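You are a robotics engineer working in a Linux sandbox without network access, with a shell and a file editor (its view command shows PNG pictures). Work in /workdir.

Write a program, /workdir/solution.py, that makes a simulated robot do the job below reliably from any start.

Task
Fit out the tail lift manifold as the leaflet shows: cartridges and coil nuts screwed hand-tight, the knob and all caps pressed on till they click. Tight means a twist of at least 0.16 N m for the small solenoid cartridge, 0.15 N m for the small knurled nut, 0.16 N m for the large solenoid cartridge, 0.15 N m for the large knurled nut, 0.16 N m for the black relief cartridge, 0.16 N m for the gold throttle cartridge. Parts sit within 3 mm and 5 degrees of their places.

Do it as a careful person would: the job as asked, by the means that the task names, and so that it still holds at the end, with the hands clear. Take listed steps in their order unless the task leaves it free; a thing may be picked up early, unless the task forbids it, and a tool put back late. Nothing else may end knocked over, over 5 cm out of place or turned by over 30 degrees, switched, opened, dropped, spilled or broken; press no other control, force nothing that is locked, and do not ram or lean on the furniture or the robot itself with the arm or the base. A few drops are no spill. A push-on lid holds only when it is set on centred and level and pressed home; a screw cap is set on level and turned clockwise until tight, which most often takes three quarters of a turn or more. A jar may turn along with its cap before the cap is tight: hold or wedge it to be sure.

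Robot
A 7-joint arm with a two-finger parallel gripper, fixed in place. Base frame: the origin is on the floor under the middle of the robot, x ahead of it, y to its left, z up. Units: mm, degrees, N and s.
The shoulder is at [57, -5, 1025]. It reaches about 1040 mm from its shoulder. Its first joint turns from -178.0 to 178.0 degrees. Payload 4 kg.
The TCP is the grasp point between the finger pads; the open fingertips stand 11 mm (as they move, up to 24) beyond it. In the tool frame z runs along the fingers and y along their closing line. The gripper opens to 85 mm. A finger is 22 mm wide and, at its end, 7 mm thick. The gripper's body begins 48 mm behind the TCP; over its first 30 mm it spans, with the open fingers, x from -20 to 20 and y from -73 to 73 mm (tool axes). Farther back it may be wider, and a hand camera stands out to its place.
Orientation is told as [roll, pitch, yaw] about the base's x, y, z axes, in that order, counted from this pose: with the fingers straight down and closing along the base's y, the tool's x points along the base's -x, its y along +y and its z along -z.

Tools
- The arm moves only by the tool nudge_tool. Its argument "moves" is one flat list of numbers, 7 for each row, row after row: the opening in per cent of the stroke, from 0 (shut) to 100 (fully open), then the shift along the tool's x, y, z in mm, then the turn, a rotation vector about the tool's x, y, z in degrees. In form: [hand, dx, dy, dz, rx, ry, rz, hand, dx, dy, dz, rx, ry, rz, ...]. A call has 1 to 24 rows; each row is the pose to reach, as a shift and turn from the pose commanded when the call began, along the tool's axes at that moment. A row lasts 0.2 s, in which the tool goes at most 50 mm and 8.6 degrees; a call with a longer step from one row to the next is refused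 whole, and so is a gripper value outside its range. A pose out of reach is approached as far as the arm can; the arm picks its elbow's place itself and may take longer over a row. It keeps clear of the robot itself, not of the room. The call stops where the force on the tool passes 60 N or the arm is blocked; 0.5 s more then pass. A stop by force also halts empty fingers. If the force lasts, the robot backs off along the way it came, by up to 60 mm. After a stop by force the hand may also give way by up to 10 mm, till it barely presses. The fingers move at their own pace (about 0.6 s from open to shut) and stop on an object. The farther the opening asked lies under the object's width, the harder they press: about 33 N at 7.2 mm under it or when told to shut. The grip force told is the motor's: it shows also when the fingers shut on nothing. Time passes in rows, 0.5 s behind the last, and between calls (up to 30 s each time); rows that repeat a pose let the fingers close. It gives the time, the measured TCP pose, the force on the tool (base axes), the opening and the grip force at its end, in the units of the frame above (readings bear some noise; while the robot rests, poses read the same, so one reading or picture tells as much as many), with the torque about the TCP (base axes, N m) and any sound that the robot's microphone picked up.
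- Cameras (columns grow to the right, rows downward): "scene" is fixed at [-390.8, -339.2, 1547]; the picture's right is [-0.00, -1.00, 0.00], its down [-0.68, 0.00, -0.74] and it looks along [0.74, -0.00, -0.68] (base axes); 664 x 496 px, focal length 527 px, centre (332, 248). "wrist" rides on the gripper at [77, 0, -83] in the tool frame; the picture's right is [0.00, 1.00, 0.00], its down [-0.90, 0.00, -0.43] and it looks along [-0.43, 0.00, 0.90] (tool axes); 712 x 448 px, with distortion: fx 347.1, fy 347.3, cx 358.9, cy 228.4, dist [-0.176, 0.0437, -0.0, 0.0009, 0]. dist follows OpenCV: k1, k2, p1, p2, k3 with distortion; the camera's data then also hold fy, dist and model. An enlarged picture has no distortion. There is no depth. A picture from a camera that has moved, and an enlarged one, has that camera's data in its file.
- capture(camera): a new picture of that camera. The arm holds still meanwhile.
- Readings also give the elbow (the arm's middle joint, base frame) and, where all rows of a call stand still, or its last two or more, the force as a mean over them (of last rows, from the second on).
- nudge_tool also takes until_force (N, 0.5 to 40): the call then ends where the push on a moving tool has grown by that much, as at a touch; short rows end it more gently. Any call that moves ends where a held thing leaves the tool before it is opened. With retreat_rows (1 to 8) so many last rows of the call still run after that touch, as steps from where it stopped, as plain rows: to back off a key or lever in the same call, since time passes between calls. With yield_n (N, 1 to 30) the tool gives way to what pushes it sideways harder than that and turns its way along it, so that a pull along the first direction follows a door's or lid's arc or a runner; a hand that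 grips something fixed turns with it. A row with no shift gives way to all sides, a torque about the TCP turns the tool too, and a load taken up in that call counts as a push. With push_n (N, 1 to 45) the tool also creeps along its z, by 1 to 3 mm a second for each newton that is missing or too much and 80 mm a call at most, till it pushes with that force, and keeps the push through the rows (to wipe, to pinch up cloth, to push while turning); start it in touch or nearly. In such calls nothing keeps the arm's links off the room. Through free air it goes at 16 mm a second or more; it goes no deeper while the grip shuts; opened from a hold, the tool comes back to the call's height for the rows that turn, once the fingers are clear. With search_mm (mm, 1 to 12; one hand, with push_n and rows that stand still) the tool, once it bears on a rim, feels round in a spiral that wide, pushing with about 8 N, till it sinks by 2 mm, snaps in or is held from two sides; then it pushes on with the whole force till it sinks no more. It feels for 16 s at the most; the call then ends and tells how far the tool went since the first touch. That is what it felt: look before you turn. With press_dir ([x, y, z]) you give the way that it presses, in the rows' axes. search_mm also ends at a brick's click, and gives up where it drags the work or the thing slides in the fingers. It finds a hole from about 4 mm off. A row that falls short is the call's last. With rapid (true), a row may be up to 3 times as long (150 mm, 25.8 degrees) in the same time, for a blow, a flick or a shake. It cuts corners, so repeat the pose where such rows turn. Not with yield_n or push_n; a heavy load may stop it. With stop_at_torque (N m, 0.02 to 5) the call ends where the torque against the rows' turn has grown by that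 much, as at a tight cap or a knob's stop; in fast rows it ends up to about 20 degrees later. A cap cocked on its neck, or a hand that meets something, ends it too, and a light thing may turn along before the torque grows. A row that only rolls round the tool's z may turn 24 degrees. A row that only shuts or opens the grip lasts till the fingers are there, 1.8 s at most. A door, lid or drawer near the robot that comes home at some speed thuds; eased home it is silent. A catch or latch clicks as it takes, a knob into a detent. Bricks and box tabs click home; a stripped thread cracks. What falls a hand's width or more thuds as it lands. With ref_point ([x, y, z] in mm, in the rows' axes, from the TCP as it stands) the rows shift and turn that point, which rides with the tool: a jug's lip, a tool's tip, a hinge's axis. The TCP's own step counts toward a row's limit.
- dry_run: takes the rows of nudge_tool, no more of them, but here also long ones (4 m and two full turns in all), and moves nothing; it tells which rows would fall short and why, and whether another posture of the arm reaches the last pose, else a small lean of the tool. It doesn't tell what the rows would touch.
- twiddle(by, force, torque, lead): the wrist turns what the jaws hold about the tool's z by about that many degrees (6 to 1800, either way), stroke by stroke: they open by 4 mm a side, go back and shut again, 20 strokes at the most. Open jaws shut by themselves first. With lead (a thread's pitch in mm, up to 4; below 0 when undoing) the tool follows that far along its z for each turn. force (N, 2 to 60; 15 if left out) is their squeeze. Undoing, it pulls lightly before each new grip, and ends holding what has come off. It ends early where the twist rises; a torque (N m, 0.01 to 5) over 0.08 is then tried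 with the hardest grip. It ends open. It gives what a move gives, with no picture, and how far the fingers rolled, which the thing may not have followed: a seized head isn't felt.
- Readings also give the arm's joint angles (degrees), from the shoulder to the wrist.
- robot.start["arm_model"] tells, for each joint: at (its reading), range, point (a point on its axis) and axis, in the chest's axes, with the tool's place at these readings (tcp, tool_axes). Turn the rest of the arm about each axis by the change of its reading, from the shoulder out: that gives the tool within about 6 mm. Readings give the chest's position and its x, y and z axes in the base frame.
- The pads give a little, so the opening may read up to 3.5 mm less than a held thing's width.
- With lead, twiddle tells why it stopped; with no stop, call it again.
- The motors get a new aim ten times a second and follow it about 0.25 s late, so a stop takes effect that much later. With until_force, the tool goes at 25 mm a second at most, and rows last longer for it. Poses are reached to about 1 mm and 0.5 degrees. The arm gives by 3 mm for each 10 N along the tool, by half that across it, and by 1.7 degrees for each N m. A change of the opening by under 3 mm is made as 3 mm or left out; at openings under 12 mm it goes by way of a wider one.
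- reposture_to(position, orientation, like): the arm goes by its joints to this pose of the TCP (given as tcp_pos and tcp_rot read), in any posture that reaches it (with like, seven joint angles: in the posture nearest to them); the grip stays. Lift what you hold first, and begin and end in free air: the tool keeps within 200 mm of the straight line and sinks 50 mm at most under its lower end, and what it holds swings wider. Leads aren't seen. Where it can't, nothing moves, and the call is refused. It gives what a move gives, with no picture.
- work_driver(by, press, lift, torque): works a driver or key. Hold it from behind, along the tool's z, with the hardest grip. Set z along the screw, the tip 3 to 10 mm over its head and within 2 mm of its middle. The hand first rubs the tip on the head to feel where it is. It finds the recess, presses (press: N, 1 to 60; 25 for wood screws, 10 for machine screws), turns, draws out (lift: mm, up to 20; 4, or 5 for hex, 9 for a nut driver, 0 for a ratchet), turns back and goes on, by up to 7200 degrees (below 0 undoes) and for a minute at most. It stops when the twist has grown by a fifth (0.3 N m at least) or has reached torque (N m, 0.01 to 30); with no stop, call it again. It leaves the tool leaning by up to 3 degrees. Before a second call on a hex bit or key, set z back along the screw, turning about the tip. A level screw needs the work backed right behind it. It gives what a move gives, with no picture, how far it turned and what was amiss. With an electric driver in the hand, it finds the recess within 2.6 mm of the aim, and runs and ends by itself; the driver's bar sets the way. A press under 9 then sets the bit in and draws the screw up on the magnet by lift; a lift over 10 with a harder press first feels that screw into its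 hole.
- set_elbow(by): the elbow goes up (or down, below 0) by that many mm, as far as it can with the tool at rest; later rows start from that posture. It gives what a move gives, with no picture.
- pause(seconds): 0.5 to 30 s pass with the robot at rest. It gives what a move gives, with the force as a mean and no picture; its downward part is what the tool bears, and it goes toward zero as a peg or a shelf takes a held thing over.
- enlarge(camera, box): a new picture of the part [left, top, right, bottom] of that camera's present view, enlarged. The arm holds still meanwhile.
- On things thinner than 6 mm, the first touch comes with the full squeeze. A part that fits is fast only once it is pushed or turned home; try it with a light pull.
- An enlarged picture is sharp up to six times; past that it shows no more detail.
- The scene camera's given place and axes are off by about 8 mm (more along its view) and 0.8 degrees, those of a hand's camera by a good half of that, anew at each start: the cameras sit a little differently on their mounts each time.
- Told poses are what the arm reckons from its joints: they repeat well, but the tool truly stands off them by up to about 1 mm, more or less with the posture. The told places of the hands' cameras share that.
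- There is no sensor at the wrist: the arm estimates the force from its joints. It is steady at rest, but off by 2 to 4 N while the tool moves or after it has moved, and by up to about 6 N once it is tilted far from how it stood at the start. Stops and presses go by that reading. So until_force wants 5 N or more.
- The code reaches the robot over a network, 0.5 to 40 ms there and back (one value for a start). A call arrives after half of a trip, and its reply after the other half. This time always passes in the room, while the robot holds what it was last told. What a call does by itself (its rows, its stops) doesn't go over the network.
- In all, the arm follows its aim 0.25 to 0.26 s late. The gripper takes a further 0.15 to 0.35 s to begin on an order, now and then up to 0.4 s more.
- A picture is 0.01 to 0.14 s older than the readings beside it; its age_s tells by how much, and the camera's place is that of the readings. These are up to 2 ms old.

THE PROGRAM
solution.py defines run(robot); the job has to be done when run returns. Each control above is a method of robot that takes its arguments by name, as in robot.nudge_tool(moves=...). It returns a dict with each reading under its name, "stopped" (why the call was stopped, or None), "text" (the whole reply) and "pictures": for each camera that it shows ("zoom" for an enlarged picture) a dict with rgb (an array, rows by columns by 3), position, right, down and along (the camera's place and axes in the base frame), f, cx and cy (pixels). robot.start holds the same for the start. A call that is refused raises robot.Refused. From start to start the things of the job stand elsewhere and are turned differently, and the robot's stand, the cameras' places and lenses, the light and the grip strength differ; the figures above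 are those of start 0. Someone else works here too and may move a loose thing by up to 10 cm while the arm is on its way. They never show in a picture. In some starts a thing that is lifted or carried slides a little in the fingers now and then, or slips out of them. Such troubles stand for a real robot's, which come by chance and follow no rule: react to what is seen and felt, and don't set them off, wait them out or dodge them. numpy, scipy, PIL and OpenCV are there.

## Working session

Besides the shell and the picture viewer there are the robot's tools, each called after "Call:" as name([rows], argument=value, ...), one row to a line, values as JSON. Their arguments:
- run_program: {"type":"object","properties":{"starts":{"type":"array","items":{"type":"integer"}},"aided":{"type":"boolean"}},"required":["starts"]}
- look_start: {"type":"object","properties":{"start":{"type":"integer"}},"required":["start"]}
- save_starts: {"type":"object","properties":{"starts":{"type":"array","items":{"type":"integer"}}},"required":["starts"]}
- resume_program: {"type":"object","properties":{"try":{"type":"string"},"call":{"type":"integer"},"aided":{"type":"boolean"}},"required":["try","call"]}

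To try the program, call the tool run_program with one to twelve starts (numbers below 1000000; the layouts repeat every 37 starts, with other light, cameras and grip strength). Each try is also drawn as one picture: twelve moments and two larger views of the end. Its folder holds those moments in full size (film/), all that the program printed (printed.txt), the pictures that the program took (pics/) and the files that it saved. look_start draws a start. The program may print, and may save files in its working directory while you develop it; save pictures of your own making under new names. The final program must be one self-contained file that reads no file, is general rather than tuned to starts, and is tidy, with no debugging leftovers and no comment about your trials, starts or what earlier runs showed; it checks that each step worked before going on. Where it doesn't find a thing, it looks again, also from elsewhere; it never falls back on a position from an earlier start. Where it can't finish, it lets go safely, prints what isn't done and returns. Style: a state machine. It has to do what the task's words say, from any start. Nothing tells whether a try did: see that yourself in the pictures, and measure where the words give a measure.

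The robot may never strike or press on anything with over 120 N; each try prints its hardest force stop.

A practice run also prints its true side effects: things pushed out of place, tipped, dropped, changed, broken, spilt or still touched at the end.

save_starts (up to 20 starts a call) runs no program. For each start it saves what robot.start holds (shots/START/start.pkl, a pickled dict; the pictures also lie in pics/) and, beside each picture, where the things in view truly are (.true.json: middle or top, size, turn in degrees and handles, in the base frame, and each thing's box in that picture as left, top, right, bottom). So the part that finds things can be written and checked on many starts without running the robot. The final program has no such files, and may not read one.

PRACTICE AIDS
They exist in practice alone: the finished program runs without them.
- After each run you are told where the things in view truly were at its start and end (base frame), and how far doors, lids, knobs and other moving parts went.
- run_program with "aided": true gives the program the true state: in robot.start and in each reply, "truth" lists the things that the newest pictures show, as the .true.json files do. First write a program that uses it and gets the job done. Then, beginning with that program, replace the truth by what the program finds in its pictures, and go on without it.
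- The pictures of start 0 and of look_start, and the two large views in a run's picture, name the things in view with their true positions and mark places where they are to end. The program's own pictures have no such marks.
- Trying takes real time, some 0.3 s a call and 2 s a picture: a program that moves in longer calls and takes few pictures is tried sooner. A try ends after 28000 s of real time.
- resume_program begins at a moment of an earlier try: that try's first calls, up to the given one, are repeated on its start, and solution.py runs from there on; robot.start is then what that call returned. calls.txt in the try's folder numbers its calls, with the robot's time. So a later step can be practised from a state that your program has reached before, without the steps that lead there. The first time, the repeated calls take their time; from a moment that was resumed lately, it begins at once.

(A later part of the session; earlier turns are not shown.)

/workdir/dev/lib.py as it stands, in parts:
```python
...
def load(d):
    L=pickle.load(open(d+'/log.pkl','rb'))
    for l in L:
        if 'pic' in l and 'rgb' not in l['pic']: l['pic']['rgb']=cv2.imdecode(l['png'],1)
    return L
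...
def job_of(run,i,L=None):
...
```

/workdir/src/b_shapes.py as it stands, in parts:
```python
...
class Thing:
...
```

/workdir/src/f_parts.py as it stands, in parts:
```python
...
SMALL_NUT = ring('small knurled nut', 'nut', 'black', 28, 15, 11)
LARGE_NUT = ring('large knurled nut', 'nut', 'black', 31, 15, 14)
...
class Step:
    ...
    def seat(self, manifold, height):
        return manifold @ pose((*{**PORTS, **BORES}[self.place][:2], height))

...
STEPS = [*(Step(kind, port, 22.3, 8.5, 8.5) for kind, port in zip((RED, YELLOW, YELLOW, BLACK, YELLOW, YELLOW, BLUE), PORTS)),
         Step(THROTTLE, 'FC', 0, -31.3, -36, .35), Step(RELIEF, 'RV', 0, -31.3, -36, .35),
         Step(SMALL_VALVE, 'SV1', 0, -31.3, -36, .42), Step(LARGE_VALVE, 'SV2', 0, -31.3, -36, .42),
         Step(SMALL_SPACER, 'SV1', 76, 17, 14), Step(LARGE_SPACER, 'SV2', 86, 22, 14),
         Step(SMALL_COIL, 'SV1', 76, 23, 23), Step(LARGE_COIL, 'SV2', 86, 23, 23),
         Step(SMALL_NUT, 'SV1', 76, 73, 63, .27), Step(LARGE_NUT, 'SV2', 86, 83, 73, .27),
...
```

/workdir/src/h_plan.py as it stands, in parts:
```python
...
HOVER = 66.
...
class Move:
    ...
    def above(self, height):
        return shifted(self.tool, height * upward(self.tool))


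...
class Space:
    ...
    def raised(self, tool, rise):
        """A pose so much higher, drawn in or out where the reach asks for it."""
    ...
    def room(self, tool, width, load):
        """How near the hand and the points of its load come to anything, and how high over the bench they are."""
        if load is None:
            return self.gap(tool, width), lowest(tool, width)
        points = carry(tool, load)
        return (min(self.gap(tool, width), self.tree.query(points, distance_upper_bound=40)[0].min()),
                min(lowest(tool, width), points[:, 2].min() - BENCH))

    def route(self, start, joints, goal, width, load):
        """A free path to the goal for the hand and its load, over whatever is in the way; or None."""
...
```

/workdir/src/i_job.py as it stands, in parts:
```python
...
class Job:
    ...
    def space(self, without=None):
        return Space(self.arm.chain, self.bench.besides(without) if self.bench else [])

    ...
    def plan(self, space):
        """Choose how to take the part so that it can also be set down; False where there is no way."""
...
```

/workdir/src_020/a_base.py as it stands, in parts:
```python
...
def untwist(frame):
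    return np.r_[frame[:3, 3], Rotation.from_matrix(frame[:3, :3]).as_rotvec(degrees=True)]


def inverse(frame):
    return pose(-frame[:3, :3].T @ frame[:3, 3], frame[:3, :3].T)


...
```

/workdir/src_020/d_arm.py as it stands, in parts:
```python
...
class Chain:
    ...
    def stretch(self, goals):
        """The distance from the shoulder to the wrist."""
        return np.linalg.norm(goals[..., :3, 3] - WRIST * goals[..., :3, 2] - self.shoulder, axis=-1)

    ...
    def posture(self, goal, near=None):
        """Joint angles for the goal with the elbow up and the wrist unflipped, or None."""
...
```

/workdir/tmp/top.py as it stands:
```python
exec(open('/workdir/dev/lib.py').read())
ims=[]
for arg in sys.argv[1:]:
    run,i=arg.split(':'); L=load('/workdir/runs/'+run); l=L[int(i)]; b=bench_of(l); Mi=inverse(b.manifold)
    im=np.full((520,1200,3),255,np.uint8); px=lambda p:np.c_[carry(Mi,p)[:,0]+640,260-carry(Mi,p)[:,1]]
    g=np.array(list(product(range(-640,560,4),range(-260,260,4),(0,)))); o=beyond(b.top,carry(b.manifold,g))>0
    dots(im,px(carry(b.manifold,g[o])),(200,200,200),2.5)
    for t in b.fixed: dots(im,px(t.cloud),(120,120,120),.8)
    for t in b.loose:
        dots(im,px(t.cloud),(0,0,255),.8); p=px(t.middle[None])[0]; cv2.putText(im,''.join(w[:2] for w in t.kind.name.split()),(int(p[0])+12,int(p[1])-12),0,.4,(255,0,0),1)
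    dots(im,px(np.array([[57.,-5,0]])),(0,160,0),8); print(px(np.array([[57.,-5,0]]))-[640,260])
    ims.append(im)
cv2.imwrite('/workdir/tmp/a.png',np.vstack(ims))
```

```bash
cd /workdir; cat src/b_shapes.py src/c_view.py src/e_bench.py
```

```text
# ---------------------------------------------------------------- shapes

class Solid:
    """A convex piece of one colour, spanned by rings of corners that lie one above the other."""

    def __init__(self, rings, colour):
        rings = np.array(rings, float)
        levels, count = rings.shape[:2]
        nexts = np.roll(rings, -1, 1)
        self.colour, self.corners = colour, rings.reshape(-1, 3)
        self.quads = np.stack([rings[:-1], nexts[:-1], nexts[1:], rings[1:]], 2).reshape(-1, 4, 3)
        sides = unit(np.cross(self.quads[:, 1] - self.quads[:, 0], self.quads[:, 3] - self.quads[:, 0]))
        self.ends = rings[[0, -1]]
        self.normals = np.r_[sides, [-UP, UP]]
        self.offsets = (self.normals * np.r_[self.quads[:, 0], self.ends[:, 0]]).sum(1)
        side = np.arange(len(sides)).reshape(levels - 1, count)
        bands = np.r_[[[len(sides)] * count], side, [[len(sides) + 1] * count]]
        self.edges = np.r_[np.stack([rings, nexts], 2).reshape(-1, 2, 3), self.quads[:, [0, 3]]]
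        self.faces = np.r_[np.stack([bands[:-1], bands[1:]], 2).reshape(-1, 2),
                           np.c_[side.ravel(), np.roll(side, 1, 1).ravel()]]
        self.sharp = np.full(len(self.edges), count <= 6)

    def entry(self, eye, rays):
        """After how many of its lengths each ray from the eye enters it; infinite where it misses."""
        gap = np.float32(self.offsets - self.normals @ eye)
        if gap.min() >= 0:
            return np.zeros(rays.shape[:-1], np.float32)
        planes, flat = np.float32(self.normals) / np.where(abs(gap) < 1e-4, 1e-4, gap)[:, None], np.float32(rays.reshape(-1, 3).T)
        enter, leave = (planes[gap <= -1e-4] @ flat).min(0, initial=1e3), (planes[gap > -1e-4] @ flat).max(0, initial=1e-9)
        return np.where(enter > leave, 1 / np.maximum(enter, 1e-9), np.inf).reshape(rays.shape[:-1])

    def holds(self, points, margin=0.):
        return (points @ self.normals.T - self.offsets).max(1) < margin

    def skin(self, spacing):
        """Points spread over the faces, each with its normal times its share of the area."""
        points, normals = [], []
        for (a, b, c, d), normal in zip(self.quads, self.normals):
            along, up = np.linalg.norm(b - a), np.linalg.norm(d - a)
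            u, v = (m.reshape(-1, 1) for m in np.meshgrid(middles(along, spacing), middles(up, spacing)))
            points.append((a + (b - a) * u) * (1 - v) + (d + (c - d) * u) * v)
            normals.append(np.tile(normal * along * up / len(u), (len(u), 1)))
        for ring, normal in zip(self.ends, self.normals[-2:]):
            low, size = ring.min(0), np.ptp(ring, axis=0)
            u, v = (m.ravel() for m in np.meshgrid(middles(size[0], spacing), middles(size[1], spacing)))
            grid = low + np.c_[u, v, u] * size
            points.append(grid[self.holds(grid, .01)])
            normals.append(np.tile(normal * size[0] * size[1] / len(u), (len(points[-1]), 1)))
        return np.concatenate(points), np.concatenate(normals)


def middles(length, spacing):
    count = max(int(np.ceil(length / spacing)), 1)
    return (np.arange(count) + .5) / count


def strung(edges, spacing):
    """Points spread along these edges, each with the number of its edge."""
    counts = np.ceil(np.linalg.norm(edges[:, 1] - edges[:, 0], axis=1) / spacing).astype(int)
    edge = np.repeat(np.arange(len(edges)), counts)
    shares = (np.arange(len(edge)) - (np.cumsum(counts) - counts)[edge] + .5) / counts[edge]
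    return edges[edge, 0] + (edges[edge, 1] - edges[edge, 0]) * shares[:, None], edge


def rod(radius, low, high, colour, bevels=(0, 0), centre=(0, 0)):
    profile = [(radius - bevels[0], low)] * bool(bevels[0]) + [(radius, low + bevels[0]), (radius, high - bevels[1])]
    profile += [(radius - bevels[1], high)] * bool(bevels[1])
    return Solid([circle(r * 1.005, z, 24, centre) for r, z in profile], colour)


def hexagon(flats, low, high, colour):
    return Solid([circle(flats / 3 ** .5, z, 6) @ rot('z', 30) for z in (low, high)], colour)


def box(xs, ys, zs, colour):
    return Solid([[(xs[0], ys[0], z), (xs[1], ys[0], z), (xs[1], ys[1], z), (xs[0], ys[1], z)] for z in zs], colour)


class Shape:
    """Solids that belong together, and holes in their level faces as (x, y, z, radius, +1 for a top face)."""

    def __init__(self, solids, holes=(), spacing=4.):
        self.solids, self.holes, self.spacing = solids, holes, spacing
        self.corners = np.concatenate([s.corners for s in solids])
        self.middle = (self.corners.min(0) + self.corners.max(0)) / 2
        self.radius = np.linalg.norm(self.corners - self.middle, axis=1).max()

    @cached_property
    def skin(self):
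        """Points of the outer surface, their normals scaled by area, and their colours."""
        points, normals, colours = [], [], []
        for solid in self.solids:
            spots, facing = solid.skin(self.spacing)
            inner = np.any([s.holds(spots + .05 * unit(facing)) for s in self.solids], 0)
            points.append(spots[~inner])
            normals.append(facing[~inner])
            colours += [solid.colour] * int((~inner).sum())
        return np.concatenate(points), np.concatenate(normals), np.array(colours)

    @cached_property
    def patches(self):
        """A thinned skin without the holes, enough to tell it by its colours."""
        points, normals, colours = self.skin
        keep = np.ones(len(points), bool)
        for x, y, z, radius, _ in self.holes:
            keep &= np.linalg.norm(points - (x, y, z), axis=1) > radius + .5
        picks = np.random.default_rng(0).permutation(np.flatnonzero(keep))[:360]
        return points[picks], normals[picks] * keep.sum() / len(picks), colours[picks]

    @cached_property
    def cloud(self):
        """Points of the surface and of its edges, no denser than needed to keep clear of it."""
        along, _ = strung(np.concatenate([s.edges for s in self.solids]), self.spacing)
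        points = np.concatenate([self.corners, along, self.skin[0]])
        return points[np.unique(np.rint(points / (.7 * self.spacing)), axis=0, return_index=True)[1]]

    def hides(self, frame, eye, points):
        eye, points = carry(inverse(frame), eye), carry(inverse(frame), points)
        hidden = np.zeros(len(points), bool)
        near = np.linalg.norm(np.cross(unit(points - eye), self.middle - eye), axis=1) < self.radius
        if near.any():
            until = 1 - .8 / np.linalg.norm(points[near] - eye, axis=1)
            hidden[near] = np.any([s.entry(eye, points[near] - eye) < until for s in self.solids], 0)
        return hidden

    def outline(self, eye, spacing):
        """Points on the edges that an eye in its own frame sees, with each edge's direction."""
        points, ways = [], []
        for solid in self.solids:
            facing = (solid.normals @ eye > solid.offsets)[solid.faces]
            rim = facing[:, 0] != facing[:, 1]
            chosen = np.flatnonzero(rim | solid.sharp & facing.all(1))
            spots, edge = strung(solid.edges[chosen], spacing)
            beside = spots + .3 * unit(solid.normals[solid.faces[chosen[edge]]].sum(1))
            merged = np.zeros(len(spots), bool)
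            for other in self.solids:
                if other is not solid and other.colour == solid.colour:
                    merged |= rim[chosen[edge]] & np.isfinite(other.entry(eye, beside - eye))
            points.append(spots[~merged])
            ways.append(unit(np.diff(solid.edges[chosen[edge[~merged]]], axis=1)[:, 0]))
        for x, y, z, radius, side in self.holes:
            if (eye[2] - z) * side > .35 * np.linalg.norm(eye - (x, y, z)):
                ring = circle(radius, z, max(8, int(6.3 * radius / spacing)), (x, y))
                points.append(ring)
                ways.append(unit(np.cross(UP, ring - (x, y, z))))
        points, ways = np.concatenate(points), np.concatenate(ways)
        seen = ~self.hides(np.eye(4), eye, points)
        return points[seen], ways[seen]


@dataclass(eq=False)
class Thing:
    shape: Shape
    frame: np.ndarray
    kind: 'Kind' = None
    share: float = 1.
    sure: bool = False

    @property
    def middle(self):
        return carry(self.frame, self.shape.middle)

    @property
    def cloud(self):
        return carry(self.frame, self.shape.cloud)

    @property
    def bottom(self):
        return carry(self.frame, self.shape.corners)[:, 2].min()

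    def meets(self, other, depth=1.):
        """Whether it lies deeper than that inside another thing."""
        if np.linalg.norm(self.middle - other.middle) > self.shape.radius + other.shape.radius:
            return False
        points = carry(inverse(other.frame), self.cloud)
        return any(solid.holds(points, -depth).any() for solid in other.shape.solids)

    def moved(self, shift):
        return Thing(self.shape, shifted(self.frame, shift), self.kind)

    @property
    def lying(self):
        return 45 < tilt_of(self.frame) < 135


# ---------------------------------------------------------------- pictures

class View:
    """One picture with its camera; fix is the camera's true pose in the frame of its told pose."""

    def __init__(self, picture, fix=np.eye(4), gains=np.ones(3), blockers=()):
        self.rgb = np.asarray(picture['rgb'], np.float32) * np.float32(gains)
        self.picture, self.blockers = picture, list(blockers)
        self.size = np.array(self.rgb.shape[1::-1])
        axes = np.array([picture['right'], picture['down'], picture['along']], float).T
        self.told = pose(picture['position'], Rotation.from_matrix(axes).as_matrix())
        self.frame = self.told @ fix
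        self.focal = np.array([picture['f'], picture.get('fy', picture['f'])], float)
        self.centre = np.array([picture['cx'], picture['cy']], float)
        self.dist = np.array(picture.get('dist', np.zeros(5)), float)

    @property
    def eye(self):
        return self.frame[:3, 3]

    def corrected(self, fix, gains):
        return View(self.picture, fix, gains, self.blockers)

    def project(self, points, frame=None):
        local = carry(inverse(self.frame if frame is None else frame), points)
        flat = np.clip(local[..., :2] / np.maximum(local[..., 2:], 1.), -1.9, 1.9)
        if self.dist.any():
            k1, k2, p1, p2, _ = self.dist
            x, y, r2 = flat[..., 0], flat[..., 1], (flat ** 2).sum(-1)
            gain = 1 + k1 * r2 + k2 * r2 * r2
            flat = np.stack([x * gain + 2 * p1 * x * y + p2 * (r2 + 2 * x * x),
                             y * gain + 2 * p2 * x * y + p1 * (r2 + 2 * y * y)], -1)
        return flat * self.focal + self.centre

    def rays(self, pixels):
        flat = (np.atleast_2d(pixels) - self.centre) / self.focal
        if self.dist.any():
            flat = cv2.undistortPointsIter(flat[:, None], np.eye(3), self.dist, None, None, (3, 30, 1e-8))[:, 0]
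        return np.c_[flat, np.ones(len(flat))] @ self.frame[:3, :3].T

    def on_level(self, pixels, z):
        rays = self.rays(pixels)
        return self.eye + rays * (z - self.eye[2]) / np.minimum(rays[:, 2:], -1e-3)

    def scale(self, point):
        """Pixels for each mm at that point."""
        return self.focal[0] / max((point - self.eye) @ self.frame[:3, 2], 1.)

    def contains(self, pixels, border=1.):
        return ((pixels >= border) & (pixels <= self.size - 1 - border)).all(-1)

    def shows(self, points, others=()):
        """Which points lie in the picture with nothing known in front of them."""
        seen = self.contains(self.project(points), 3)
        for thing in (*self.blockers, *others):
            if seen.any():
                seen[seen] = ~thing.shape.hides(thing.frame, self.eye, points[seen])
        return seen

    def plan(self, frame, xs, ys):
        """The picture laid on the x-y plane of a frame, and the mask of what it covers."""
        x, y = np.meshgrid(xs, ys)
        pixels = self.project(carry(frame, np.stack([x, y, 0 * x], -1)))
        return sample(self.rgb, pixels), self.contains(pixels)


def sample(image, pixels):
    pixels = np.asarray(pixels, np.float32)
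    return cv2.remap(image, pixels[..., 0], pixels[..., 1], cv2.INTER_LINEAR, borderMode=cv2.BORDER_REPLICATE)


def greenness(rgb):
    return np.log((rgb[..., 1] + 12) / np.sqrt((rgb[..., 0] + 12) * (rgb[..., 2] + 12)))


class Edges:
    """The edges that a picture shows within reach of a thing's outline."""

    def __init__(self, view, thing, reach, others=()):
        self.view, self.scale = view, view.scale(thing.middle)
        spacing = max(thing.shape.radius / 28, 2 / self.scale)
        points, ways = thing.shape.outline(carry(inverse(thing.frame), view.eye), spacing)
        pixels = view.project(carry(thing.frame, points))
        along = view.project(carry(thing.frame, points + .1 * ways)) - pixels
        seen = view.shows(carry(thing.frame, points), others) & (np.linalg.norm(along, axis=1) > .02 * self.scale)
        self.count = int(seen.sum())
        self.rims = max((np.hypot(*points[seen, :2].T) < np.hypot(*points[:, :2].T).max() - 2).sum(), 10)
        points, pixels, along = points[seen], pixels[seen], unit(along[seen])
        across = along[:, ::-1] * (1, -1)
        blur = max(.7, .12 * self.scale)
        limit, step = max(reach * self.scale, 1.5), blur / 2
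        offsets = np.arange(-limit - 3 * blur, limit + 3 * blur, step)
        found, strong = np.zeros(len(points)), np.zeros(len(points), bool)
        if len(points):
            lines = pixels[:, None] + offsets[:, None] * across[:, None]
            colours = np.mean([sample(view.rgb, lines + side * blur * along[:, None]) for side in (-1.3, 0, 1.3)], 0)
            slope = gaussian_filter1d(colours, 2, axis=1, order=1) * 5
            light = slope.mean(2, keepdims=True)
            force = np.sqrt(light[..., 0] ** 2 + 4 * ((slope - light) ** 2).sum(2)) / (colours.mean((1, 2))[:, None] + 40)
            peaks = (force >= np.roll(force, 1, 1)) & (force > np.roll(force, -1, 1)) & (abs(offsets) < limit)
            best = (peaks * np.minimum(force, .3 + .3 * force) * np.exp(-.7 * (offsets / limit) ** 2)).argmax(1)
            before, peak, after = (force[np.arange(len(best)), best + side] for side in (-1, 0, 1))
            found = offsets[best] + step * (after - before) / np.maximum(4 * peak - 2 * before - 2 * after, 1e-6)
            strong = (best > 0) & (peak > .06)
        self.points, self.across = points[strong], across[strong]
        self.pixels = (pixels + found[:, None] * across)[strong]

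    def errors(self, frame, camera=None):
        """How far, in mm, each edge lies off the outline of the thing in that pose."""
        return ((self.view.project(carry(frame, self.points), camera) - self.pixels) * self.across).sum(1) / self.scale

    def matches(self, frame):
        return int((abs(self.errors(frame)) < max(.5, .9 / self.scale)).sum())


def descend(errors, spreads, noise, start=None, steps=4):
    """The values, each expected within its spread of zero, that make most of the errors small."""
    spreads = np.array(spreads, float)
    free = np.flatnonzero(spreads)
    values = np.zeros(len(spreads)) if start is None else start.copy()
    for _ in range(steps):
        error = errors(values)
        slope = np.array([errors(values + .01 * np.eye(len(values))[index]) - error for index in free]).T / .01
        scale = max(noise, 1.2 * np.median(abs(error))) if len(error) else noise
        weighted = slope.T / (scale ** 2 + error ** 2) / 4
        values[free] -= np.linalg.solve(weighted @ slope + np.diag(spreads[free] ** -2.),
                                        weighted @ error + values[free] / spreads[free] ** 2)
    return values


def fit(thing, views, spreads, reaches, others=(), pivot=None):
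    """Lay a thing's outline on the pictures' edges; it shifts and turns in the pivot's axes, as far as the spreads let it.

    Gives the fitted thing and the share of its visible outline that the pictures bear out."""
    pivot = pose(thing.middle) if pivot is None else pivot
    within, values = inverse(pivot) @ thing.frame, np.zeros(6)
    for reach in reaches:
        found = [Edges(view, Thing(thing.shape, pivot @ twist(values) @ within), reach, others) for view in views]
        values = descend(lambda six: np.concatenate([edges.errors(pivot @ twist(six) @ within) for edges in found]),
                         spreads, .15, values)
    frame = pivot @ twist(values) @ within
    matches = sum(edges.matches(frame) for edges in found)
    return Thing(thing.shape, frame, thing.kind), matches / max(sum(edges.count for edges in found), 20)


def support(thing, views, others):
    """How many points of a thing's outline the pictures bear out, less half of those that they do not."""
    return sum(3 * edges.matches(thing.frame) - edges.count for edges in (Edges(view, thing, 1, others) for view in views)) / 2

# ---------------------------------------------------------------- what stands on the bench

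BENCH = 740.
HEIGHT = 68.
BORES = {'SV1': (-105, 25.5, 10.), 'SV2': (-35, 25.5, 13.7), 'RV': (35, 25.5, 11.6), 'FC': (105, 25.5, 8.5)}
PORTS = {name: (40 * index - 120, -34.3, radius) for index, (name, radius) in enumerate(
    {'P': 9.5, 'A1': 7.5, 'B1': 7.5, 'M': 5.7, 'A2': 7.5, 'B2': 7.5, 'T': 11.}.items())}
BLOCK = Shape([box((-145, 145), (-60, 60), (8 - HEIGHT, 0), 'steel')], [(x, y, 0, r, 1) for x, y, r in BORES.values()], 5.)
PLATE = Shape([box((-171, 171), (-63, 63), (-HEIGHT, 8 - HEIGHT), 'metal'),
               box((-168, -145), (-16, 16), (8 - HEIGHT, -38), 'metal'),
               box((145, 168), (-16, 16), (8 - HEIGHT, -38), 'metal')], spacing=5.)
NIPPLES = [Shape([rod(r + 4.7, 0, 7.5, 'metal', (0, 1), (x, y)), rod(r, 7.5, 22.3, 'metal', (0, 3), (x, y))])
           for x, y, r in PORTS.values()]
RACK_PLACE = pose((-310, 10.5, 29 - HEIGHT))
RACK = Shape([box((-120, 120), (-21.5, 21.5), (-29, 0), 'metal')],
             [(x, 0, 0, r, 1) for x, (_, _, r) in zip((-90, -30, 30, 90), BORES.values())], 5.)
LEAFLET = Shape([box((-212.5, 212.5), (0, 3), (0, 304), 'print')], spacing=10.)
LEAFLET_STAND = Shape([Solid([[(-212.5, y, z), (212.5, y, z), (212.5, 150, z), (-212.5, 150, z)] for y, z in ((3, 0), (146, 266))],
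                             'print')], spacing=14.)
LEAFLET_LEAN = pose(axes=rot('x', -28.3))


def find_manifold(view, step=4.):
    """The likeliest pose of the manifold in a picture, or None: dark bores and ports on plain metal amid green."""
    xs = ys = np.arange(-1100, 1100, step)
    rgb, covered = view.plan(pose((0, 0, BENCH + HEIGHT)), xs, ys)
    light = cv2.GaussianBlur(np.log(rgb.mean(2) + 20), (0, 0), 1.)
    closed = cv2.morphologyEx(light, cv2.MORPH_CLOSE, cv2.getStructuringElement(cv2.MORPH_ELLIPSE, (11, 11)))
    spots = np.clip((closed - light) / .4, 0, 1) * covered
    green = np.clip(greenness(rgb) / .2, 0, 1) * covered
    plain = (1 - spots) * (1 - green) * covered * (rgb.mean(2) > 70)
    rows, columns = np.nonzero((cv2.blur(plain, (15, 15)) > .4) & (np.hypot(*np.meshgrid(xs, ys)) < 880))
    if not len(rows):
        return None

    def mean(image, points, yaw):
        x, y = np.rint(np.array(points)[:, :2] @ rot('z', yaw)[:2, :2].T / step).astype(int).T
        return image[rows[:, None] + y, columns[:, None] + x].mean(1)

    found = []
    for yaw in range(0, 360, 3):
        score = (mean(spots, list(BORES.values()), yaw) * (.3 + mean(spots, list(PORTS.values()), yaw))
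                 * mean(plain, list(product((-134, -70, 0, 70, 134), (12, 32, 50))), yaw) ** 2
                 * (.3 + mean(green, list(product((-120, -40, 40, 120), (-85, 78))), yaw)))
        found.append((score.max(), xs[columns[score.argmax()]], ys[rows[score.argmax()]], yaw))
    score, x, y, yaw = max(found)
    return pose((x, y, BENCH + HEIGHT), rot('z', yaw)) if score > .3 else None


def calibrate(views, frame, others, height):
    """The wrist camera's true pose on its mount and the manifold's pose, from pictures taken all round it.

    Also gives the share of the edges that agree with both."""
    frame = pose((*frame[:2, 3], height), frame[:3, :3])
    spreads = np.r_[[5.] * 3, [.7] * 3, 20, 20, .1, 0, 0, 5, [.3] * 3 * len(views)]
    blocks = [max((fit(Thing(BLOCK, frame), [view], (12, 12, 5, .5, .5, 2), (reach, reach / 2, 4, 2, 1), others)
                   for reach in (8, 18)), key=lambda result: result[1])[0] for view in views]

    def poses(values, index):
        slack = values[12 + 3 * index:15 + 3 * index]
        return frame @ twist(values[6:12]), shifted(views[index].told, slack) @ twist(values)

    values = np.zeros(len(spreads))
    for _ in range(2):
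        found = [Edges(view, block, 1, others) for view, block in zip(views, blocks)]
        values = descend(lambda trial: np.concatenate([e.errors(*poses(trial, i)) for i, e in enumerate(found)]),
                         spreads, .15, values, 6)
        blocks = [Thing(BLOCK, view.frame @ inverse(poses(values, index)[1]) @ poses(values, index)[0])
                  for index, view in enumerate(views)]
    error = np.concatenate([abs(edges.errors(*poses(values, i))) for i, edges in enumerate(found)])
    return twist(values), poses(values, 0)[0], (error < .4).sum() / max(sum(edges.count for edges in found), 100)


def find_leaflet(views, manifold):
    """The pose of the leaflet's foot line behind the manifold, or None: pale paper above it, green bench below."""
    step, level = 3., manifold @ pose((0, 0, -HEIGHT))
    xs, ys = np.arange(-620, 620, step), np.arange(-120, 560, step)
    plans = [view.plan(level, xs, ys) for view in views]
    count = sum(covered for _, covered in plans) + 1e-6
    green = sum(covered * (greenness(rgb) > .08) for rgb, covered in plans) / count
    paper = sum(covered * (greenness(rgb) < .08) * (rgb.mean(2) > 110) for rgb, covered in plans) / count
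    columns, rows = np.meshgrid(np.flatnonzero(abs(xs) < 300), np.flatnonzero((ys > 80) & (ys < 350)))

    def mean(image, points, yaw):
        x, y = np.rint(np.array(points) @ rot('z', yaw)[:2, :2].T / step).astype(int).T
        return image[rows.reshape(-1, 1) + y, columns.reshape(-1, 1) + x].mean(1)

    found, line = [], np.linspace(-205, 205, 11)
    for yaw in np.arange(-36, 37, 1.5):
        score = (mean(paper, list(product(line, (4,))), yaw) * mean(green, list(product(line, (-5,))), yaw)
                 * (1 + mean(green, [(-224, 4), (224, 4)], yaw)))
        found.append((score.max(), xs[columns.flat[score.argmax()]], ys[rows.flat[score.argmax()]], yaw))
    score, x, y, yaw = max(found)
    if score < .4:
        return None
    foot = level @ pose((x, y, 0), rot('z', yaw))
    sheet, _ = fit(Thing(LEAFLET, foot @ LEAFLET_LEAN), views, (12, 4, 0, 0, 0, 2), (14, 7, 3), [Thing(BLOCK, manifold)], foot)
    return sheet.frame @ inverse(LEAFLET_LEAN)
```

```bash
cd /workdir; cat dev/lib.py dev/faults.sh dev/show.sh dev/pics.py; ls runs/023_start25 runs/023_start27; grep -n '^[A-Z]' runs/023_start25/out.txt | tail -12; tail -5 runs/023_start25/out.txt
```

```text
import glob,pickle,sys,time,json,os
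for _f in sorted(glob.glob('/workdir/src/[a-z]_*.py')): exec(compile(open(_f).read(),_f,'exec'))
sys.path.insert(0,'/workdir/dev'); from mont import mont
np.set_printoptions(precision=2,suppress=True,linewidth=200)
def load(d):
    L=pickle.load(open(d+'/log.pkl','rb'))
    for l in L:
        if 'pic' in l and 'rgb' not in l['pic']: l['pic']['rgb']=cv2.imdecode(l['png'],1)
    return L
def bgr(v,gain=1.): return np.clip(v.rgb[...,::-1]*gain,0,255).astype(np.uint8).copy()
def dots(im,px,col=(0,0,255),r=1.,k=1):
    for p in px: cv2.circle(im,tuple(int(x) for x in np.round(((p+.5)*k-.5)*16)),int(16*r),col,-1,16,4)
def draw(im,v,t,col=(0,0,255),k=1):
    p,_=t.shape.outline(carry(inverse(t.frame),v.eye),3/v.scale(t.middle)/k); dots(im,v.project(carry(t.frame,p)),col,.8,k)
def vw(l,fix=np.eye(4),gains=np.ones(3)): return View(l['pic'],fix,gains,[Thing(fingers(round(l['width'])),l['tcp'])])
DATA=[d for d in sorted(glob.glob('/workdir/runs/01[13]_start*')) if not d.endswith(('start5','start21'))]
def touchz(d): return [float(x.split()[1]) for x in open(d+'/out.txt') if x.startswith('touch')][0]
BYNAME={s.kind.name:s.kind for s in STEPS}
def true_thing(t):
    k=BYNAME[t['name']]; R=rot('z',t['yaw'])@rot('x',t['tilt']); c=np.array(t['centre'],float)
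    if k is TAMPER and t['tilt']>30: R=rot('z',t['yaw'])@rot('y',t['tilt'])
    elif t['tilt']>30: R=rot('z',t['yaw']-90)@rot('y',t['tilt'])
    return Thing(k.shape,pose(c-R@k.shape.middle,R),k)
def truths(L):
    out=[]
    for l in L:
        for t in l['truth'] or []:
            if t['name'] in BYNAME and not any(o['name']==t['name'] and o['centre']==t['centre'] for o in out): out.append(t)
    return out
def bench_of(l):
    b=Bench(l['M'],l['leaflet'],l['top']); b.loose=[Thing(BYNAME[n].shape,f,BYNAME[n],1.,True) for n,f in l['loose']]
    b.fitted={STEPS[i]:Thing(STEPS[i].kind.shape,f,STEPS[i].kind) for i,f in l['fitted']}; return b
def part_of(l,b): return min((t for t in b.loose if t.kind.name==l['part'][0]),key=lambda t:np.linalg.norm(t.frame[:3,3]-l['part'][1][:3,3]))
def V(l): return vw(l,l['fix'],l['gains'])
class Rb: pass
def job_of(run,i,L=None):
    L=L or load('/workdir/runs/'+run); l=L[i]; r=Rb(); r.start=pickle.load(open('/workdir/shots/%d/start.pkl'%(int(run.split('start')[1])%37),'rb')); J=Job(r)
    J.manifold,J.fix,J.gains,J.bench=l['M'],l['fix'],l['gains'],bench_of(l); J.todo=STEPS[l['step']:]
    J.arm.reply=dict(r.start,tcp_pos=l['tcp'][:3,3],tcp_rot=Rotation.from_matrix(l['tcp'][:3,:3]@downward(0)).as_euler('xyz',degrees=True),width=l['width']); J.arm.reply['joint angles']=l['joints']; J.arm.aim=l['tcp']
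    if l['part']:
        k=BYNAME[l['part'][0]]; J.part=Thing(k.shape,l['part'][1],k) if l['held'] or not any(t.kind is k for t in J.bench.loose) else part_of(l,J.bench)
    if l['held']: J.held=True; J.hold=Hold(l['hold'],l['width'],l['width'])
    return J
#!/bin/bash
# faults of runs: faults.sh 017
for d in /workdir/runs/$1_start${2:-*}; do echo "== $(basename $d)"; grep -n -E '^[a-z].*: |Traceback|Error' $d/out.txt | cut -c1-150 | awk -F: '{k=$2 $3; if (k!=p) {if (n>1) print "      x" n; print; n=0}; n++; p=k} END {if (n>1) print "      x" n}'; done
#!/bin/bash
# show.sh run_start from to
sed -n "$2,$3p" /workdir/runs/$1/out.txt | sed -e "s/{'until_force': /uf/; s/{'stop_at_torque': /sat/; s/}//; s/  */ /g; s/ nudge / /; s/ real=.*//" -e 's/ j\[[^]]*\]//' | cut -c1-${4:-150}
"""pics.py out.png run:idx,idx ... ; draws believed loose parts (red), current part (blue), fixed (none)"""
exec(open('/workdir/dev/lib.py').read())
ims=[]; W=int(os.environ.get('W',534)); C=int(os.environ.get('C',3))
for arg in sys.argv[2:]:
    run,idx=arg.split(':'); L=load('/workdir/runs/'+run)
    for i in map(int,idx.split(',')):
        l=L[i]; v=vw(l,l['fix'],l['gains']); im=bgr(v,float(os.environ.get('G',1)))
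        if not os.environ.get('RAW'):
            for n,f in l['loose'] or []: draw(im,v,Thing(BYNAME[n].shape,f))
            if l['part']:
                k=BYNAME[l['part'][0]]; draw(im,v,Thing(k.shape,l['tcp']@inverse(l['hold']) if l['held'] else l['part'][1]),(255,0,0))
        cv2.putText(im,f"{run[-7:]} {i} {l['tag']}",(5,22),0,.7,(255,0,255),2)
        ims.append(cv2.resize(im,(W,W*448//712),interpolation=cv2.INTER_AREA))
        if l['part'] and os.environ.get('T'):
            print(i,l['part'][0],'belief',carry(l['part'][1],BYNAME[l['part'][0]].shape.middle),[(t['centre'],t['yaw'],t['tilt']) for t in l['truth'] or [] if t['name']==l['part'][0]])
while len(ims)%C: ims.append(ims[0]*0)
cv2.imwrite(sys.argv[1],np.vstack([np.hstack(ims[i:i+C]) for i in range(0,len(ims),C)]))
runs/023_start25:
calls.txt
film
film.png
out.txt
pics
printed.txt
solution.py

runs/023_start27:
calls.txt
film
film.png
log.pkl
out.txt
pics
printed.txt
solution.py
15914:CARRY_OVER yellow port cap at B2 t=39976 real=27844 cpu=892
15923:SET_ON yellow port cap at B2 t=39979 real=27847 cpu=893
15929:CARRY_OVER yellow port cap at B2 t=40016 real=27872 cpu=893
15938:SET_ON yellow port cap at B2 t=40019 real=27876 cpu=894
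15944:CARRY_OVER yellow port cap at B2 t=40056 real=27903 cpu=894
15953:SET_ON yellow port cap at B2 t=40060 real=27907 cpu=894
15958:CARRY_OVER yellow port cap at B2 t=40080 real=27921 cpu=894
15967:SET_ON yellow port cap at B2 t=40084 real=27926 cpu=895
15973:CARRY_OVER yellow port cap at B2 t=40121 real=27950 cpu=895
15982:SET_ON yellow port cap at B2 t=40124 real=27955 cpu=896
15988:CARRY_OVER yellow port cap at B2 t=40162 real=27981 cpu=896
15997:SET_ON yellow port cap at B2 t=40165 real=27985 cpu=897
    fit measure_hold/carry_over [ 0.03 -0.02 -0.03  0.02  0.01  0.  ] share 0.95
    fit sighted/carry_over [ 0.03 -0.22  0.09  0.    0.01  0.02] share 0.81
SET_ON yellow port cap at B2 t=40165 real=27985 cpu=897
    c9565 40166s nudge n3  p[ 85.97 -32.42  49.5 ] w19.6 F[-1.2  0.3  0.3] T-0.25 j[-34  33  34 105 -22  47 -41]  
    c9566 40168s nudge n11 {'until_force': 7} p[ 86.46 -31.78  47.8 ] w19.6 F[-1.2  0.5  1.5] T-0.23 j[-34  33  34 105 -22  47 -41] STOP 5: touch 
```

```bash
cd /workdir; grep -n -E '^[A-Z]|^[a-z]|plan ' runs/023_start25/out.txt | cut -c1-170 | sed -n 1,130p | sed 's/ real=.*//' | awk 'NR>28'
```

```text
163:SET_ON yellow port cap at A1 t=200
169:PRESS yellow port cap at A1 t=210
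175:INSPECT yellow port cap at A1 t=222
181:CHOOSE yellow port cap at B1 t=224
182:  plan yellow port cap at [ 323.66 -175.03  -59.7 ] tilt 0 tooltilt 0 phi 0 tip [0.   0.   3.37] w 21 open 37 cost 6.1 aside False
183:APPROACH yellow port cap at B1 t=224
189:TAKE yellow port cap at B1 t=229
199:CARRY_OVER yellow port cap at B1 t=238
209:SET_ON yellow port cap at B1 t=246
215:INSPECT yellow port cap at B1 t=256
221:CHOOSE black port cap at M t=258
222:  plan black port cap at [389.74   7.94 -59.57] tilt 0 tooltilt 0 phi 0 tip [0.   0.   3.37] w 17 open 33 cost 6.2 aside False
223:APPROACH black port cap at M t=258
229:TAKE black port cap at M t=263
239:CARRY_OVER black port cap at M t=273
249:SET_ON black port cap at M t=282
255:INSPECT black port cap at M t=291
261:CHOOSE yellow port cap at A2 t=293
262:  plan yellow port cap at [ 347.68 -127.05  -59.66] tilt 0 tooltilt 0 phi 0 tip [0.   0.   3.37] w 21 open 37 cost 6.1 aside False
263:APPROACH yellow port cap at A2 t=293
269:TAKE yellow port cap at A2 t=298
279:CARRY_OVER yellow port cap at A2 t=307
285:forced: drop at share 0.90
286:yellow port cap at A2: the yellow port cap has slipped out of the fingers
287:RECOVER yellow port cap at A2 t=316
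289:CHOOSE yellow port cap at A2 t=317
290:SEEK yellow port cap at A2 t=317
313:CHOOSE yellow port cap at A2 t=343
314:  plan yellow port cap at [404.59  61.71 -59.64] tilt 0 tooltilt 0 phi 0 tip [0.   0.   3.37] w 21 open 37 cost 6.1 aside False
315:APPROACH yellow port cap at A2 t=343
321:TAKE yellow port cap at A2 t=354
331:CARRY_OVER yellow port cap at A2 t=364
341:SET_ON yellow port cap at A2 t=372
347:INSPECT yellow port cap at A2 t=382
353:CHOOSE yellow port cap at B2 t=383
354:  plan yellow port cap at [-202.73 -155.54  -59.29] tilt 0 tooltilt 0 phi 0 tip [0.   0.   3.37] w 21 open 37 cost 8.4 aside False
355:APPROACH yellow port cap at B2 t=383
356:EXAMINE yellow port cap at B2 t=383
362:CHOOSE yellow port cap at B2 t=390
363:MAKE_ROOM yellow port cap at B2 t=390
364:SHOVE yellow port cap at B2 t=390
375:CHOOSE yellow port cap at B2 t=414
376:MAKE_ROOM yellow port cap at B2 t=414
377:SHOVE yellow port cap at B2 t=414
388:CHOOSE yellow port cap at B2 t=437
389:  plan yellow port cap at [-238.35 -125.11  -59.42] tilt 0 tooltilt 0 phi 0 tip [0.   0.   3.37] w 21 open 37 cost 6.1 aside False
390:APPROACH yellow port cap at B2 t=437
391:EXAMINE yellow port cap at B2 t=437
397:CHOOSE yellow port cap at B2 t=443
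398:MAKE_ROOM yellow port cap at B2 t=443
399:SHOVE yellow port cap at B2 t=443
410:CHOOSE yellow port cap at B2 t=466
411:  plan yellow port cap at [-224.26 -134.03  -59.41] tilt 0 tooltilt 0 phi 0 tip [0.   0.   3.37] w 21 open 37 cost 6.5 aside False
412:APPROACH yellow port cap at B2 t=466
413:EXAMINE yellow port cap at B2 t=466
419:CHOOSE yellow port cap at B2 t=471
420:MAKE_ROOM yellow port cap at B2 t=471
421:SHOVE yellow port cap at B2 t=471
432:CHOOSE yellow port cap at B2 t=495
433:  plan yellow port cap at [-228.68 -118.37  -59.41] tilt 0 tooltilt 0 phi 0 tip [0.   0.   3.37] w 21 open 37 cost 6.1 aside False
434:APPROACH yellow port cap at B2 t=495
435:EXAMINE yellow port cap at B2 t=495
441:CHOOSE yellow port cap at B2 t=501
442:MAKE_ROOM yellow port cap at B2 t=501
443:SHOVE yellow port cap at B2 t=501
454:CHOOSE yellow port cap at B2 t=524
455:  plan yellow port cap at [-237.62 -103.96  -59.42] tilt 0 tooltilt 0 phi 0 tip [0.   0.   3.37] w 21 open 37 cost 6.1 aside False
456:APPROACH yellow port cap at B2 t=524
457:EXAMINE yellow port cap at B2 t=524
463:CHOOSE yellow port cap at B2 t=531
464:MAKE_ROOM yellow port cap at B2 t=531
465:SHOVE yellow port cap at B2 t=531
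476:CHOOSE yellow port cap at B2 t=557
477:  plan yellow port cap at [-238.04  -87.01  -59.42] tilt 0 tooltilt 0 phi 0 tip [0.   0.   3.37] w 21 open 37 cost 6.1 aside False
478:APPROACH yellow port cap at B2 t=557
479:EXAMINE yellow port cap at B2 t=557
485:CHOOSE yellow port cap at B2 t=564
486:MAKE_ROOM yellow port cap at B2 t=564
487:SHOVE yellow port cap at B2 t=564
498:CHOOSE yellow port cap at B2 t=588
499:MAKE_ROOM yellow port cap at B2 t=588
500:SHOVE yellow port cap at B2 t=588
511:CHOOSE yellow port cap at B2 t=612
512:MAKE_ROOM yellow port cap at B2 t=612
513:SHOVE yellow port cap at B2 t=612
517:CHOOSE yellow port cap at B2 t=622
518:  plan yellow port cap at [-267.46  -78.39  -59.42] tilt 0 tooltilt 0 phi 0 tip [0.   0.   3.37] w 21 open 37 cost 6.1 aside False
519:APPROACH yellow port cap at B2 t=622
525:TAKE yellow port cap at B2 t=626
535:CARRY_OVER yellow port cap at B2 t=636
545:SET_ON yellow port cap at B2 t=645
551:CARRY_OVER yellow port cap at B2 t=682
560:SET_ON yellow port cap at B2 t=686
565:CARRY_OVER yellow port cap at B2 t=706
574:SET_ON yellow port cap at B2 t=710
580:CARRY_OVER yellow port cap at B2 t=748
589:SET_ON yellow port cap at B2 t=751
595:CARRY_OVER yellow port cap at B2 t=788
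604:SET_ON yellow port cap at B2 t=791
610:CARRY_OVER yellow port cap at B2 t=829
619:SET_ON yellow port cap at B2 t=832
624:CARRY_OVER yellow port cap at B2 t=853
```

```bash
cd /workdir; dev/show.sh 023_start27 1030 1075 190; echo; dev/show.sh 023_start23 1325 1345 190;
```

```text
 c683 1600s n24 sat0.27 p[-105. 25.53 89.9 ] w26.0 F[-1.3 0.6 1.2] T-0.03 STOP 2: the torque grew by the amount asked 
 c684 1601s n1 p[-104.86 25.53 89.9 ] w37.2 F[-1.7 -0.1 1.3] T0.22 
 c685 1602s n1 p[-104.93 25.46 89.9 ] w37.2 F[-0.6 -0.1 1.5] T0.2 
 c686 1603s n1 p[-104.93 25.46 89.8 ] w26.0 F[-0.4 -0.3 1.7] T0.19 
 c687 1604s n24 sat0.27 p[-104.93 25.46 89.8 ] w26.0 F[-1.2 0.3 1. ] T-0.09 STOP 3: the torque grew by the amount asked 
 c688 1605s n1 p[-104.93 25.46 89.8 ] w37.2 F[-1.2 0.1 0.9] T0.16 
 c689 1606s n1 p[-104.93 25.46 89.8 ] w37.2 F[-1.3 0.1 0.7] T0.16 
 c690 1608s n6 p[-104.72 25.53 118.2 ] w37.2 F[-0.1 0.1 0.6] T-0.07 
INSPECT small knurled nut at SV1 t=1608
 c691 1610s n1 p[-104.72 25.53 118.3 ] w85.1 F[-0.1 0.1 0.6] T-0.08 
 pic 157
 fit sighted/gauge [ 0.25 0.01 0. -0.02 -0. 0.04] share 0.87
 pic 158
 gauge [ 0.26 0.66 0.26 0.69 -0. ] proof True
CHOOSE large knurled nut at SV2 t=1610
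 plan large knurled nut at [ -7.6 92.81 -60.39] tilt 0 tooltilt 8 phi 8 tip [ 3.5 -2.02 5.91] w 31 open 47 cost 33.9 aside False
APPROACH large knurled nut at SV2 t=1610
 c694 1623s n8 p[-102.53 -7.07 332.2 ] w77.2 F[-1.9 -0.2 0.3] T0.15 
large knurled nut at SV2: the arm finds no way there
RECOVER large knurled nut at SV2 t=1623
 c695 1624s n5 p[-99.84 -30.83 362.4 ] w77.2 F[ 0. -0.6 0.1] T0.07 
CHOOSE large knurled nut at SV2 t=1624
 plan large knurled nut at [ -7.6 92.81 -60.39] tilt 0 tooltilt 8 phi 8 tip [ 3.5 -2.02 5.91] w 31 open 47 cost 33.9 aside False
APPROACH large knurled nut at SV2 t=1624
 c696 1635s n1 p[-100.05 -30.75 361.9 ] w77.2 F[ 0. -0.5 0. ] T0.04 
large knurled nut at SV2: the arm finds no way there
RECOVER large knurled nut at SV2 t=1635
 c697 1636s n5 p[-98.08 -54.51 392.2 ] w77.2 F[ 0.2 -0.8 1. ] T0.04 
CHOOSE large knurled nut at SV2 t=1636
 plan large knurled nut at [ -7.6 92.81 -60.39] tilt 0 tooltilt 8 phi 8 tip [ 3.5 -2.02 5.91] w 31 open 47 cost 33.9 aside False
APPROACH large knurled nut at SV2 t=1636
 c698 1646s n1 p[-98.01 -54.58 392.4 ] w77.2 F[ 0. -0.9 0.1] T0.0 
large knurled nut at SV2: the arm finds no way there
RECOVER large knurled nut at SV2 t=1646
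 c699 1648s n5 p[-95.11 -86.76 422.1 ] w77.2 F[-0.6 1. 1.2] T-0.12 
CHOOSE large knurled nut at SV2 t=1648
 plan large knurled nut at [ -7.6 92.81 -60.39] tilt 0 tooltilt 8 phi 8 tip [ 3.5 -2.02 5.91] w 31 open 47 cost 33.9 aside False
APPROACH large knurled nut at SV2 t=1648
 c700 1658s n1 p[-95.04 -86.55 421.8 ] w77.2 F[-0.5 1. 1.1] T-0.13 
large knurled nut at SV2: the arm finds no way there
RECOVER large knurled nut at SV2 t=1658
 c701 1659s n5 p[-94.61 -93.05 426.4 ] w77.2 F[-0.6 0.8 0.3] T0.02 
CHOOSE large knurled nut at SV2 t=1659
 plan large knurled nut at [ -7.6 92.81 -60.39] tilt 0 tooltilt 8 phi 8 tip [ 3.5 -2.02 5.91] w 31 open 47 cost 33.9 aside False
APPROACH large knurled nut at SV2 t=1659
 c702 1669s n1 p[-94.61 -93.05 426.3 ] w77.2 F[-0.6 0.8 0.3] T0.01 

 gauge [ 0.9 0.74 -0.03 0.27 0. ] proof False
 c918 2023s n24 p[-158.03 24.33 107.3 ] w85.0 F[ 3.4 -0.8 -1. ] T-0.36 
 c919 2027s n16 p[-116.01 -53.7 105.9 ] w85.0 F[ 4.3 -2.4 -0.7] T-0.21 
 c920 2028s pause n0 p[-116.01 -53.56 106. ] w85.0 F[ 4.4 -2.3 -0.5] T-0.24 
 pic 208
 fit sighted/gauge [-0.37 0.49 0.42 0.03 0.02 0.04] share 0.92
 pic 209
 gauge [ 0.74 -0.28 0.51 1.87 -0. ] proof False
TIGHTEN small knurled nut at SV1 t=2028
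 c923 2034s n24 p[ 35.71 -81.1 110.6 ] w57.0 F[ 1.8 0.8 -1.3] T0.04 
 c924 2034s n8 p[ 33.73 -81.24 115. ] w57.0 F[ 1.9 0.6 -2.2] T-0.08 
 c925 2039s repos n0 p[-54.11 -7.99 50.9 ] w57.7 F[-0.9 2.7 -0.3] T-0.14 the arm was blocked (hand on something outside) 
small knurled nut at SV1: the arm finds no way there
RECOVER small knurled nut at SV1 t=2039
 c926 2040s n4 p[-54.67 -5.73 81.5 ] w57.7 F[ 2.3 -0.6 -2.3] T-0.09 
CHOOSE small knurled nut at SV1 t=2040
INSPECT small knurled nut at SV1 t=2040
 c927 2041s n1 p[-54.67 -5.73 81.4 ] w57.7 F[ 2.2 -0.6 -2.3] T-0.08 
 pic 210
 fit sighted/gauge [-0.34 0.24 0.05 0.01 0.01 0.03] share 0.98
 pic 211
```

```bash
cd /workdir; export OMP_NUM_THREADS=1 OPENBLAS_NUM_THREADS=1; cat > tmp/t7.py <<'E'
exec(open('/workdir/dev/lib.py').read())
L=load('/workdir/runs/023_start27'); J=job_of('023_start27',158,L); l=L[158]
J.bench.fitted[STEPS[15]]=Thing(SMALL_NUT.shape,STEPS[15].seat(J.manifold,63),SMALL_NUT); J.todo=STEPS[16:]
J.part=[t for t in J.bench.loose if t.kind is LARGE_NUT][0]; J.aside=False
sp=J.space(); print(J.plan(sp), J.move.cost); goal=J.move.above(HOVER); ch=J.arm.chain
print('stretch',ch.stretch(J.move.tool),ch.stretch(goal),'post',ch.posture(goal),ch.posture(J.move.tool))
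for w in (47,77): print(w,'room',sp.room(goal,w,None), sp.room(J.arm.tcp,w,None))
for r in (0,40,90,160,260):
    g=sp.raised(goal,r); print(r,(g-goal)[:3,3],ch.posture(g),sp.room(g,77,None))
print(sp.route(J.arm.tcp,J.arm.joints,goal,77,None) is not None)
print('leaflet',untwist(inverse(J.manifold)@l['leaflet']))
E
python tmp/t7.py; python tmp/top.py 023_start27:158 >/dev/null 2>&1; dev/show.sh 023_start23 1318 1324 190; grep -n -A4 '^TIGHTEN small knurled nut at SV1 t=2028' runs/023_start23/out.txt | cut -c1-220
```

```text
True 33.930677115371026
stretch 709.0038141991746 716.7781103772975 post [-48.13  69.49   2.27  25.92   0.32  91.7   19.06] [-48.06  72.61   2.22  31.     0.3   83.5   18.82]
47 room (np.float64(14.72486686706543), np.float64(72.51141188231384)) (np.float64(20.0), np.float64(164.51979131765245))
77 room (np.float64(17.211374282836914), np.float64(79.84357223513814)) (np.float64(20.0), np.float64(171.8628045823515))
0 [0. 0. 0.] [-48.13  69.49   2.27  25.92   0.32  91.7   19.06] (np.float64(17.211374282836914), np.float64(79.84357223513814))
40 [-10.7  11.9  40. ] [-48.08  63.9    2.14  31.09   0.53  92.11  19.14] (np.float64(2.11785888671875), np.float64(119.84357223513814))
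90 [-21.4  23.8  90. ] [-48.07  59.02   2.08  32.58   0.69  95.49  19.29] (np.float64(20.0), np.float64(169.84357223513814))
160 [-37.44  41.64 160.  ] [-48.09  53.39   2.05  31.71   0.86 101.98  19.56] (np.float64(20.0), np.float64(239.84357223513814))
260 [-74.88  83.29 260.  ] [-48.56  43.4    0.38  33.4    2.3  110.28  19.53] (np.float64(20.0), np.float64(339.84357223513825))
False
leaflet [ 80.66 195.77 -68.     0.     0.    14.59]
 c913 2014s n1 p[-105. 25.84 88. ] w36.8 F[ 1.5 -1. -1.2] T0.15 
 c914 2016s n6 p[-104.86 25.84 116.9 ] w36.8 F[ 1.7 0.2 -1.5] T0.04 
INSPECT small knurled nut at SV1 t=2016
 c915 2018s n1 p[-104.78 25.77 116.6 ] w85.0 F[ 1.7 0.1 -1.5] T0.05 
 pic 206
 fit sighted/gauge [-0.01 0.02 0.16 0.04 0.01 -0.01] share 0.91
 pic 207
1333:TIGHTEN small knurled nut at SV1 t=2028 real=1634 cpu=274
1334-    c923 2034s nudge n24  p[ 35.71 -81.1  110.6 ] w57.0 F[ 1.8  0.8 -1.3] T0.04 j[ 21  54  68 100 175 -58 176]  
1335-    c924 2034s nudge n8  p[ 33.73 -81.24 115.  ] w57.0 F[ 1.9  0.6 -2.2] T-0.08 j[ 21  54  69  99 175 -58 175]  
1336-    c925 2039s repos n0  p[-54.11  -7.99  50.9 ] w57.7 F[-0.9  2.7 -0.3] T-0.14 j[ 23  48  60 116 147 -13 157] the arm was blocked (hand on something outside) 
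1337-small knurled nut at SV1: the arm finds no way there
```

```bash
cd /workdir; sed -n 1316,1340p runs/023_start23/out.txt | grep -o -E '^ *c[0-9]+ [0-9]+s [a-z]+ n[0-9]+|j\[[^]]*\]' | paste - - ; grep -h -o -E 'j\[[^]]*\]' runs/021_start*/out.txt | tr -d 'j[]' | awk '{n++; if ($6<10) a++; if ($6<-10) b++; if ($5>120||$5<-120) c++; if ($3>60||$3<-60) d++} END {print n,a,b,c,d}'; grep -c -E 'repos' runs/021_start*/out.txt; grep -E 'repos' runs/02[13]_start*/out.txt | grep -v ' c[0-9] ' | cut -c1-200
```

```text
    c911 2013s nudge n4	j[-61  68 -86  72  68  93  -6]
    c912 2014s nudge n1	j[-61  68 -86  72  68  93  -6]
    c913 2014s nudge n1	j[-61  68 -86  72  68  93  -6]
    c914 2016s nudge n6	j[-61  66 -86  70  66  95  -4]
    c915 2018s nudge n1	j[-61  66 -86  70  66  95  -4]
    c918 2023s nudge n24	j[-30  59 -54 106 108  99  98]
    c919 2027s nudge n16	j[-20  47 -32 139 120  89 174]
    c920 2028s pause n0	j[-20  47 -32 139 120  89 174]
    c923 2034s nudge n24	j[ 21  54  68 100 175 -58 176]
    c924 2034s nudge n8	j[ 21  54  69  99 175 -58 175]
    c925 2039s repos n0	j[ 23  48  60 116 147 -13 157]
    c926 2040s nudge n4	j[ 25  46  65 115 150 -18 157]
7269 287 182 48 1111
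runs/021_start1/out.txt:1
runs/021_start11/out.txt:1
runs/021_start12/out.txt:1
runs/021_start13/out.txt:1
runs/021_start14/out.txt:1
runs/021_start15/out.txt:1
runs/021_start16/out.txt:1
runs/021_start17/out.txt:1
runs/021_start4/out.txt:1
runs/021_start5/out.txt:1
runs/021_start7/out.txt:1
runs/021_start9/out.txt:1
runs/023_start23/out.txt:    c925 2039s repos n0  p[-54.11  -7.99  50.9 ] w57.7 F[-0.9  2.7 -0.3] T-0.14 j[ 23  48  60 116 147 -13 157] the arm was blocked (hand on something outside) 
runs/023_start24/out.txt:    c49 83s repos n0  p[199.95 -10.12 244.4 ] w85.1 F[ 1.  -1.1  0.2] T-0.11 j[-36   9   1 100   5  51 -14]  
runs/023_start29/out.txt:    c926 1856s repos n0  p[-34.72  25.97 331.7 ] w0.0 F[-1.9  0.9 -0.7] T-0.06 j[-37  35   1  40  -1 105  -7]  
```

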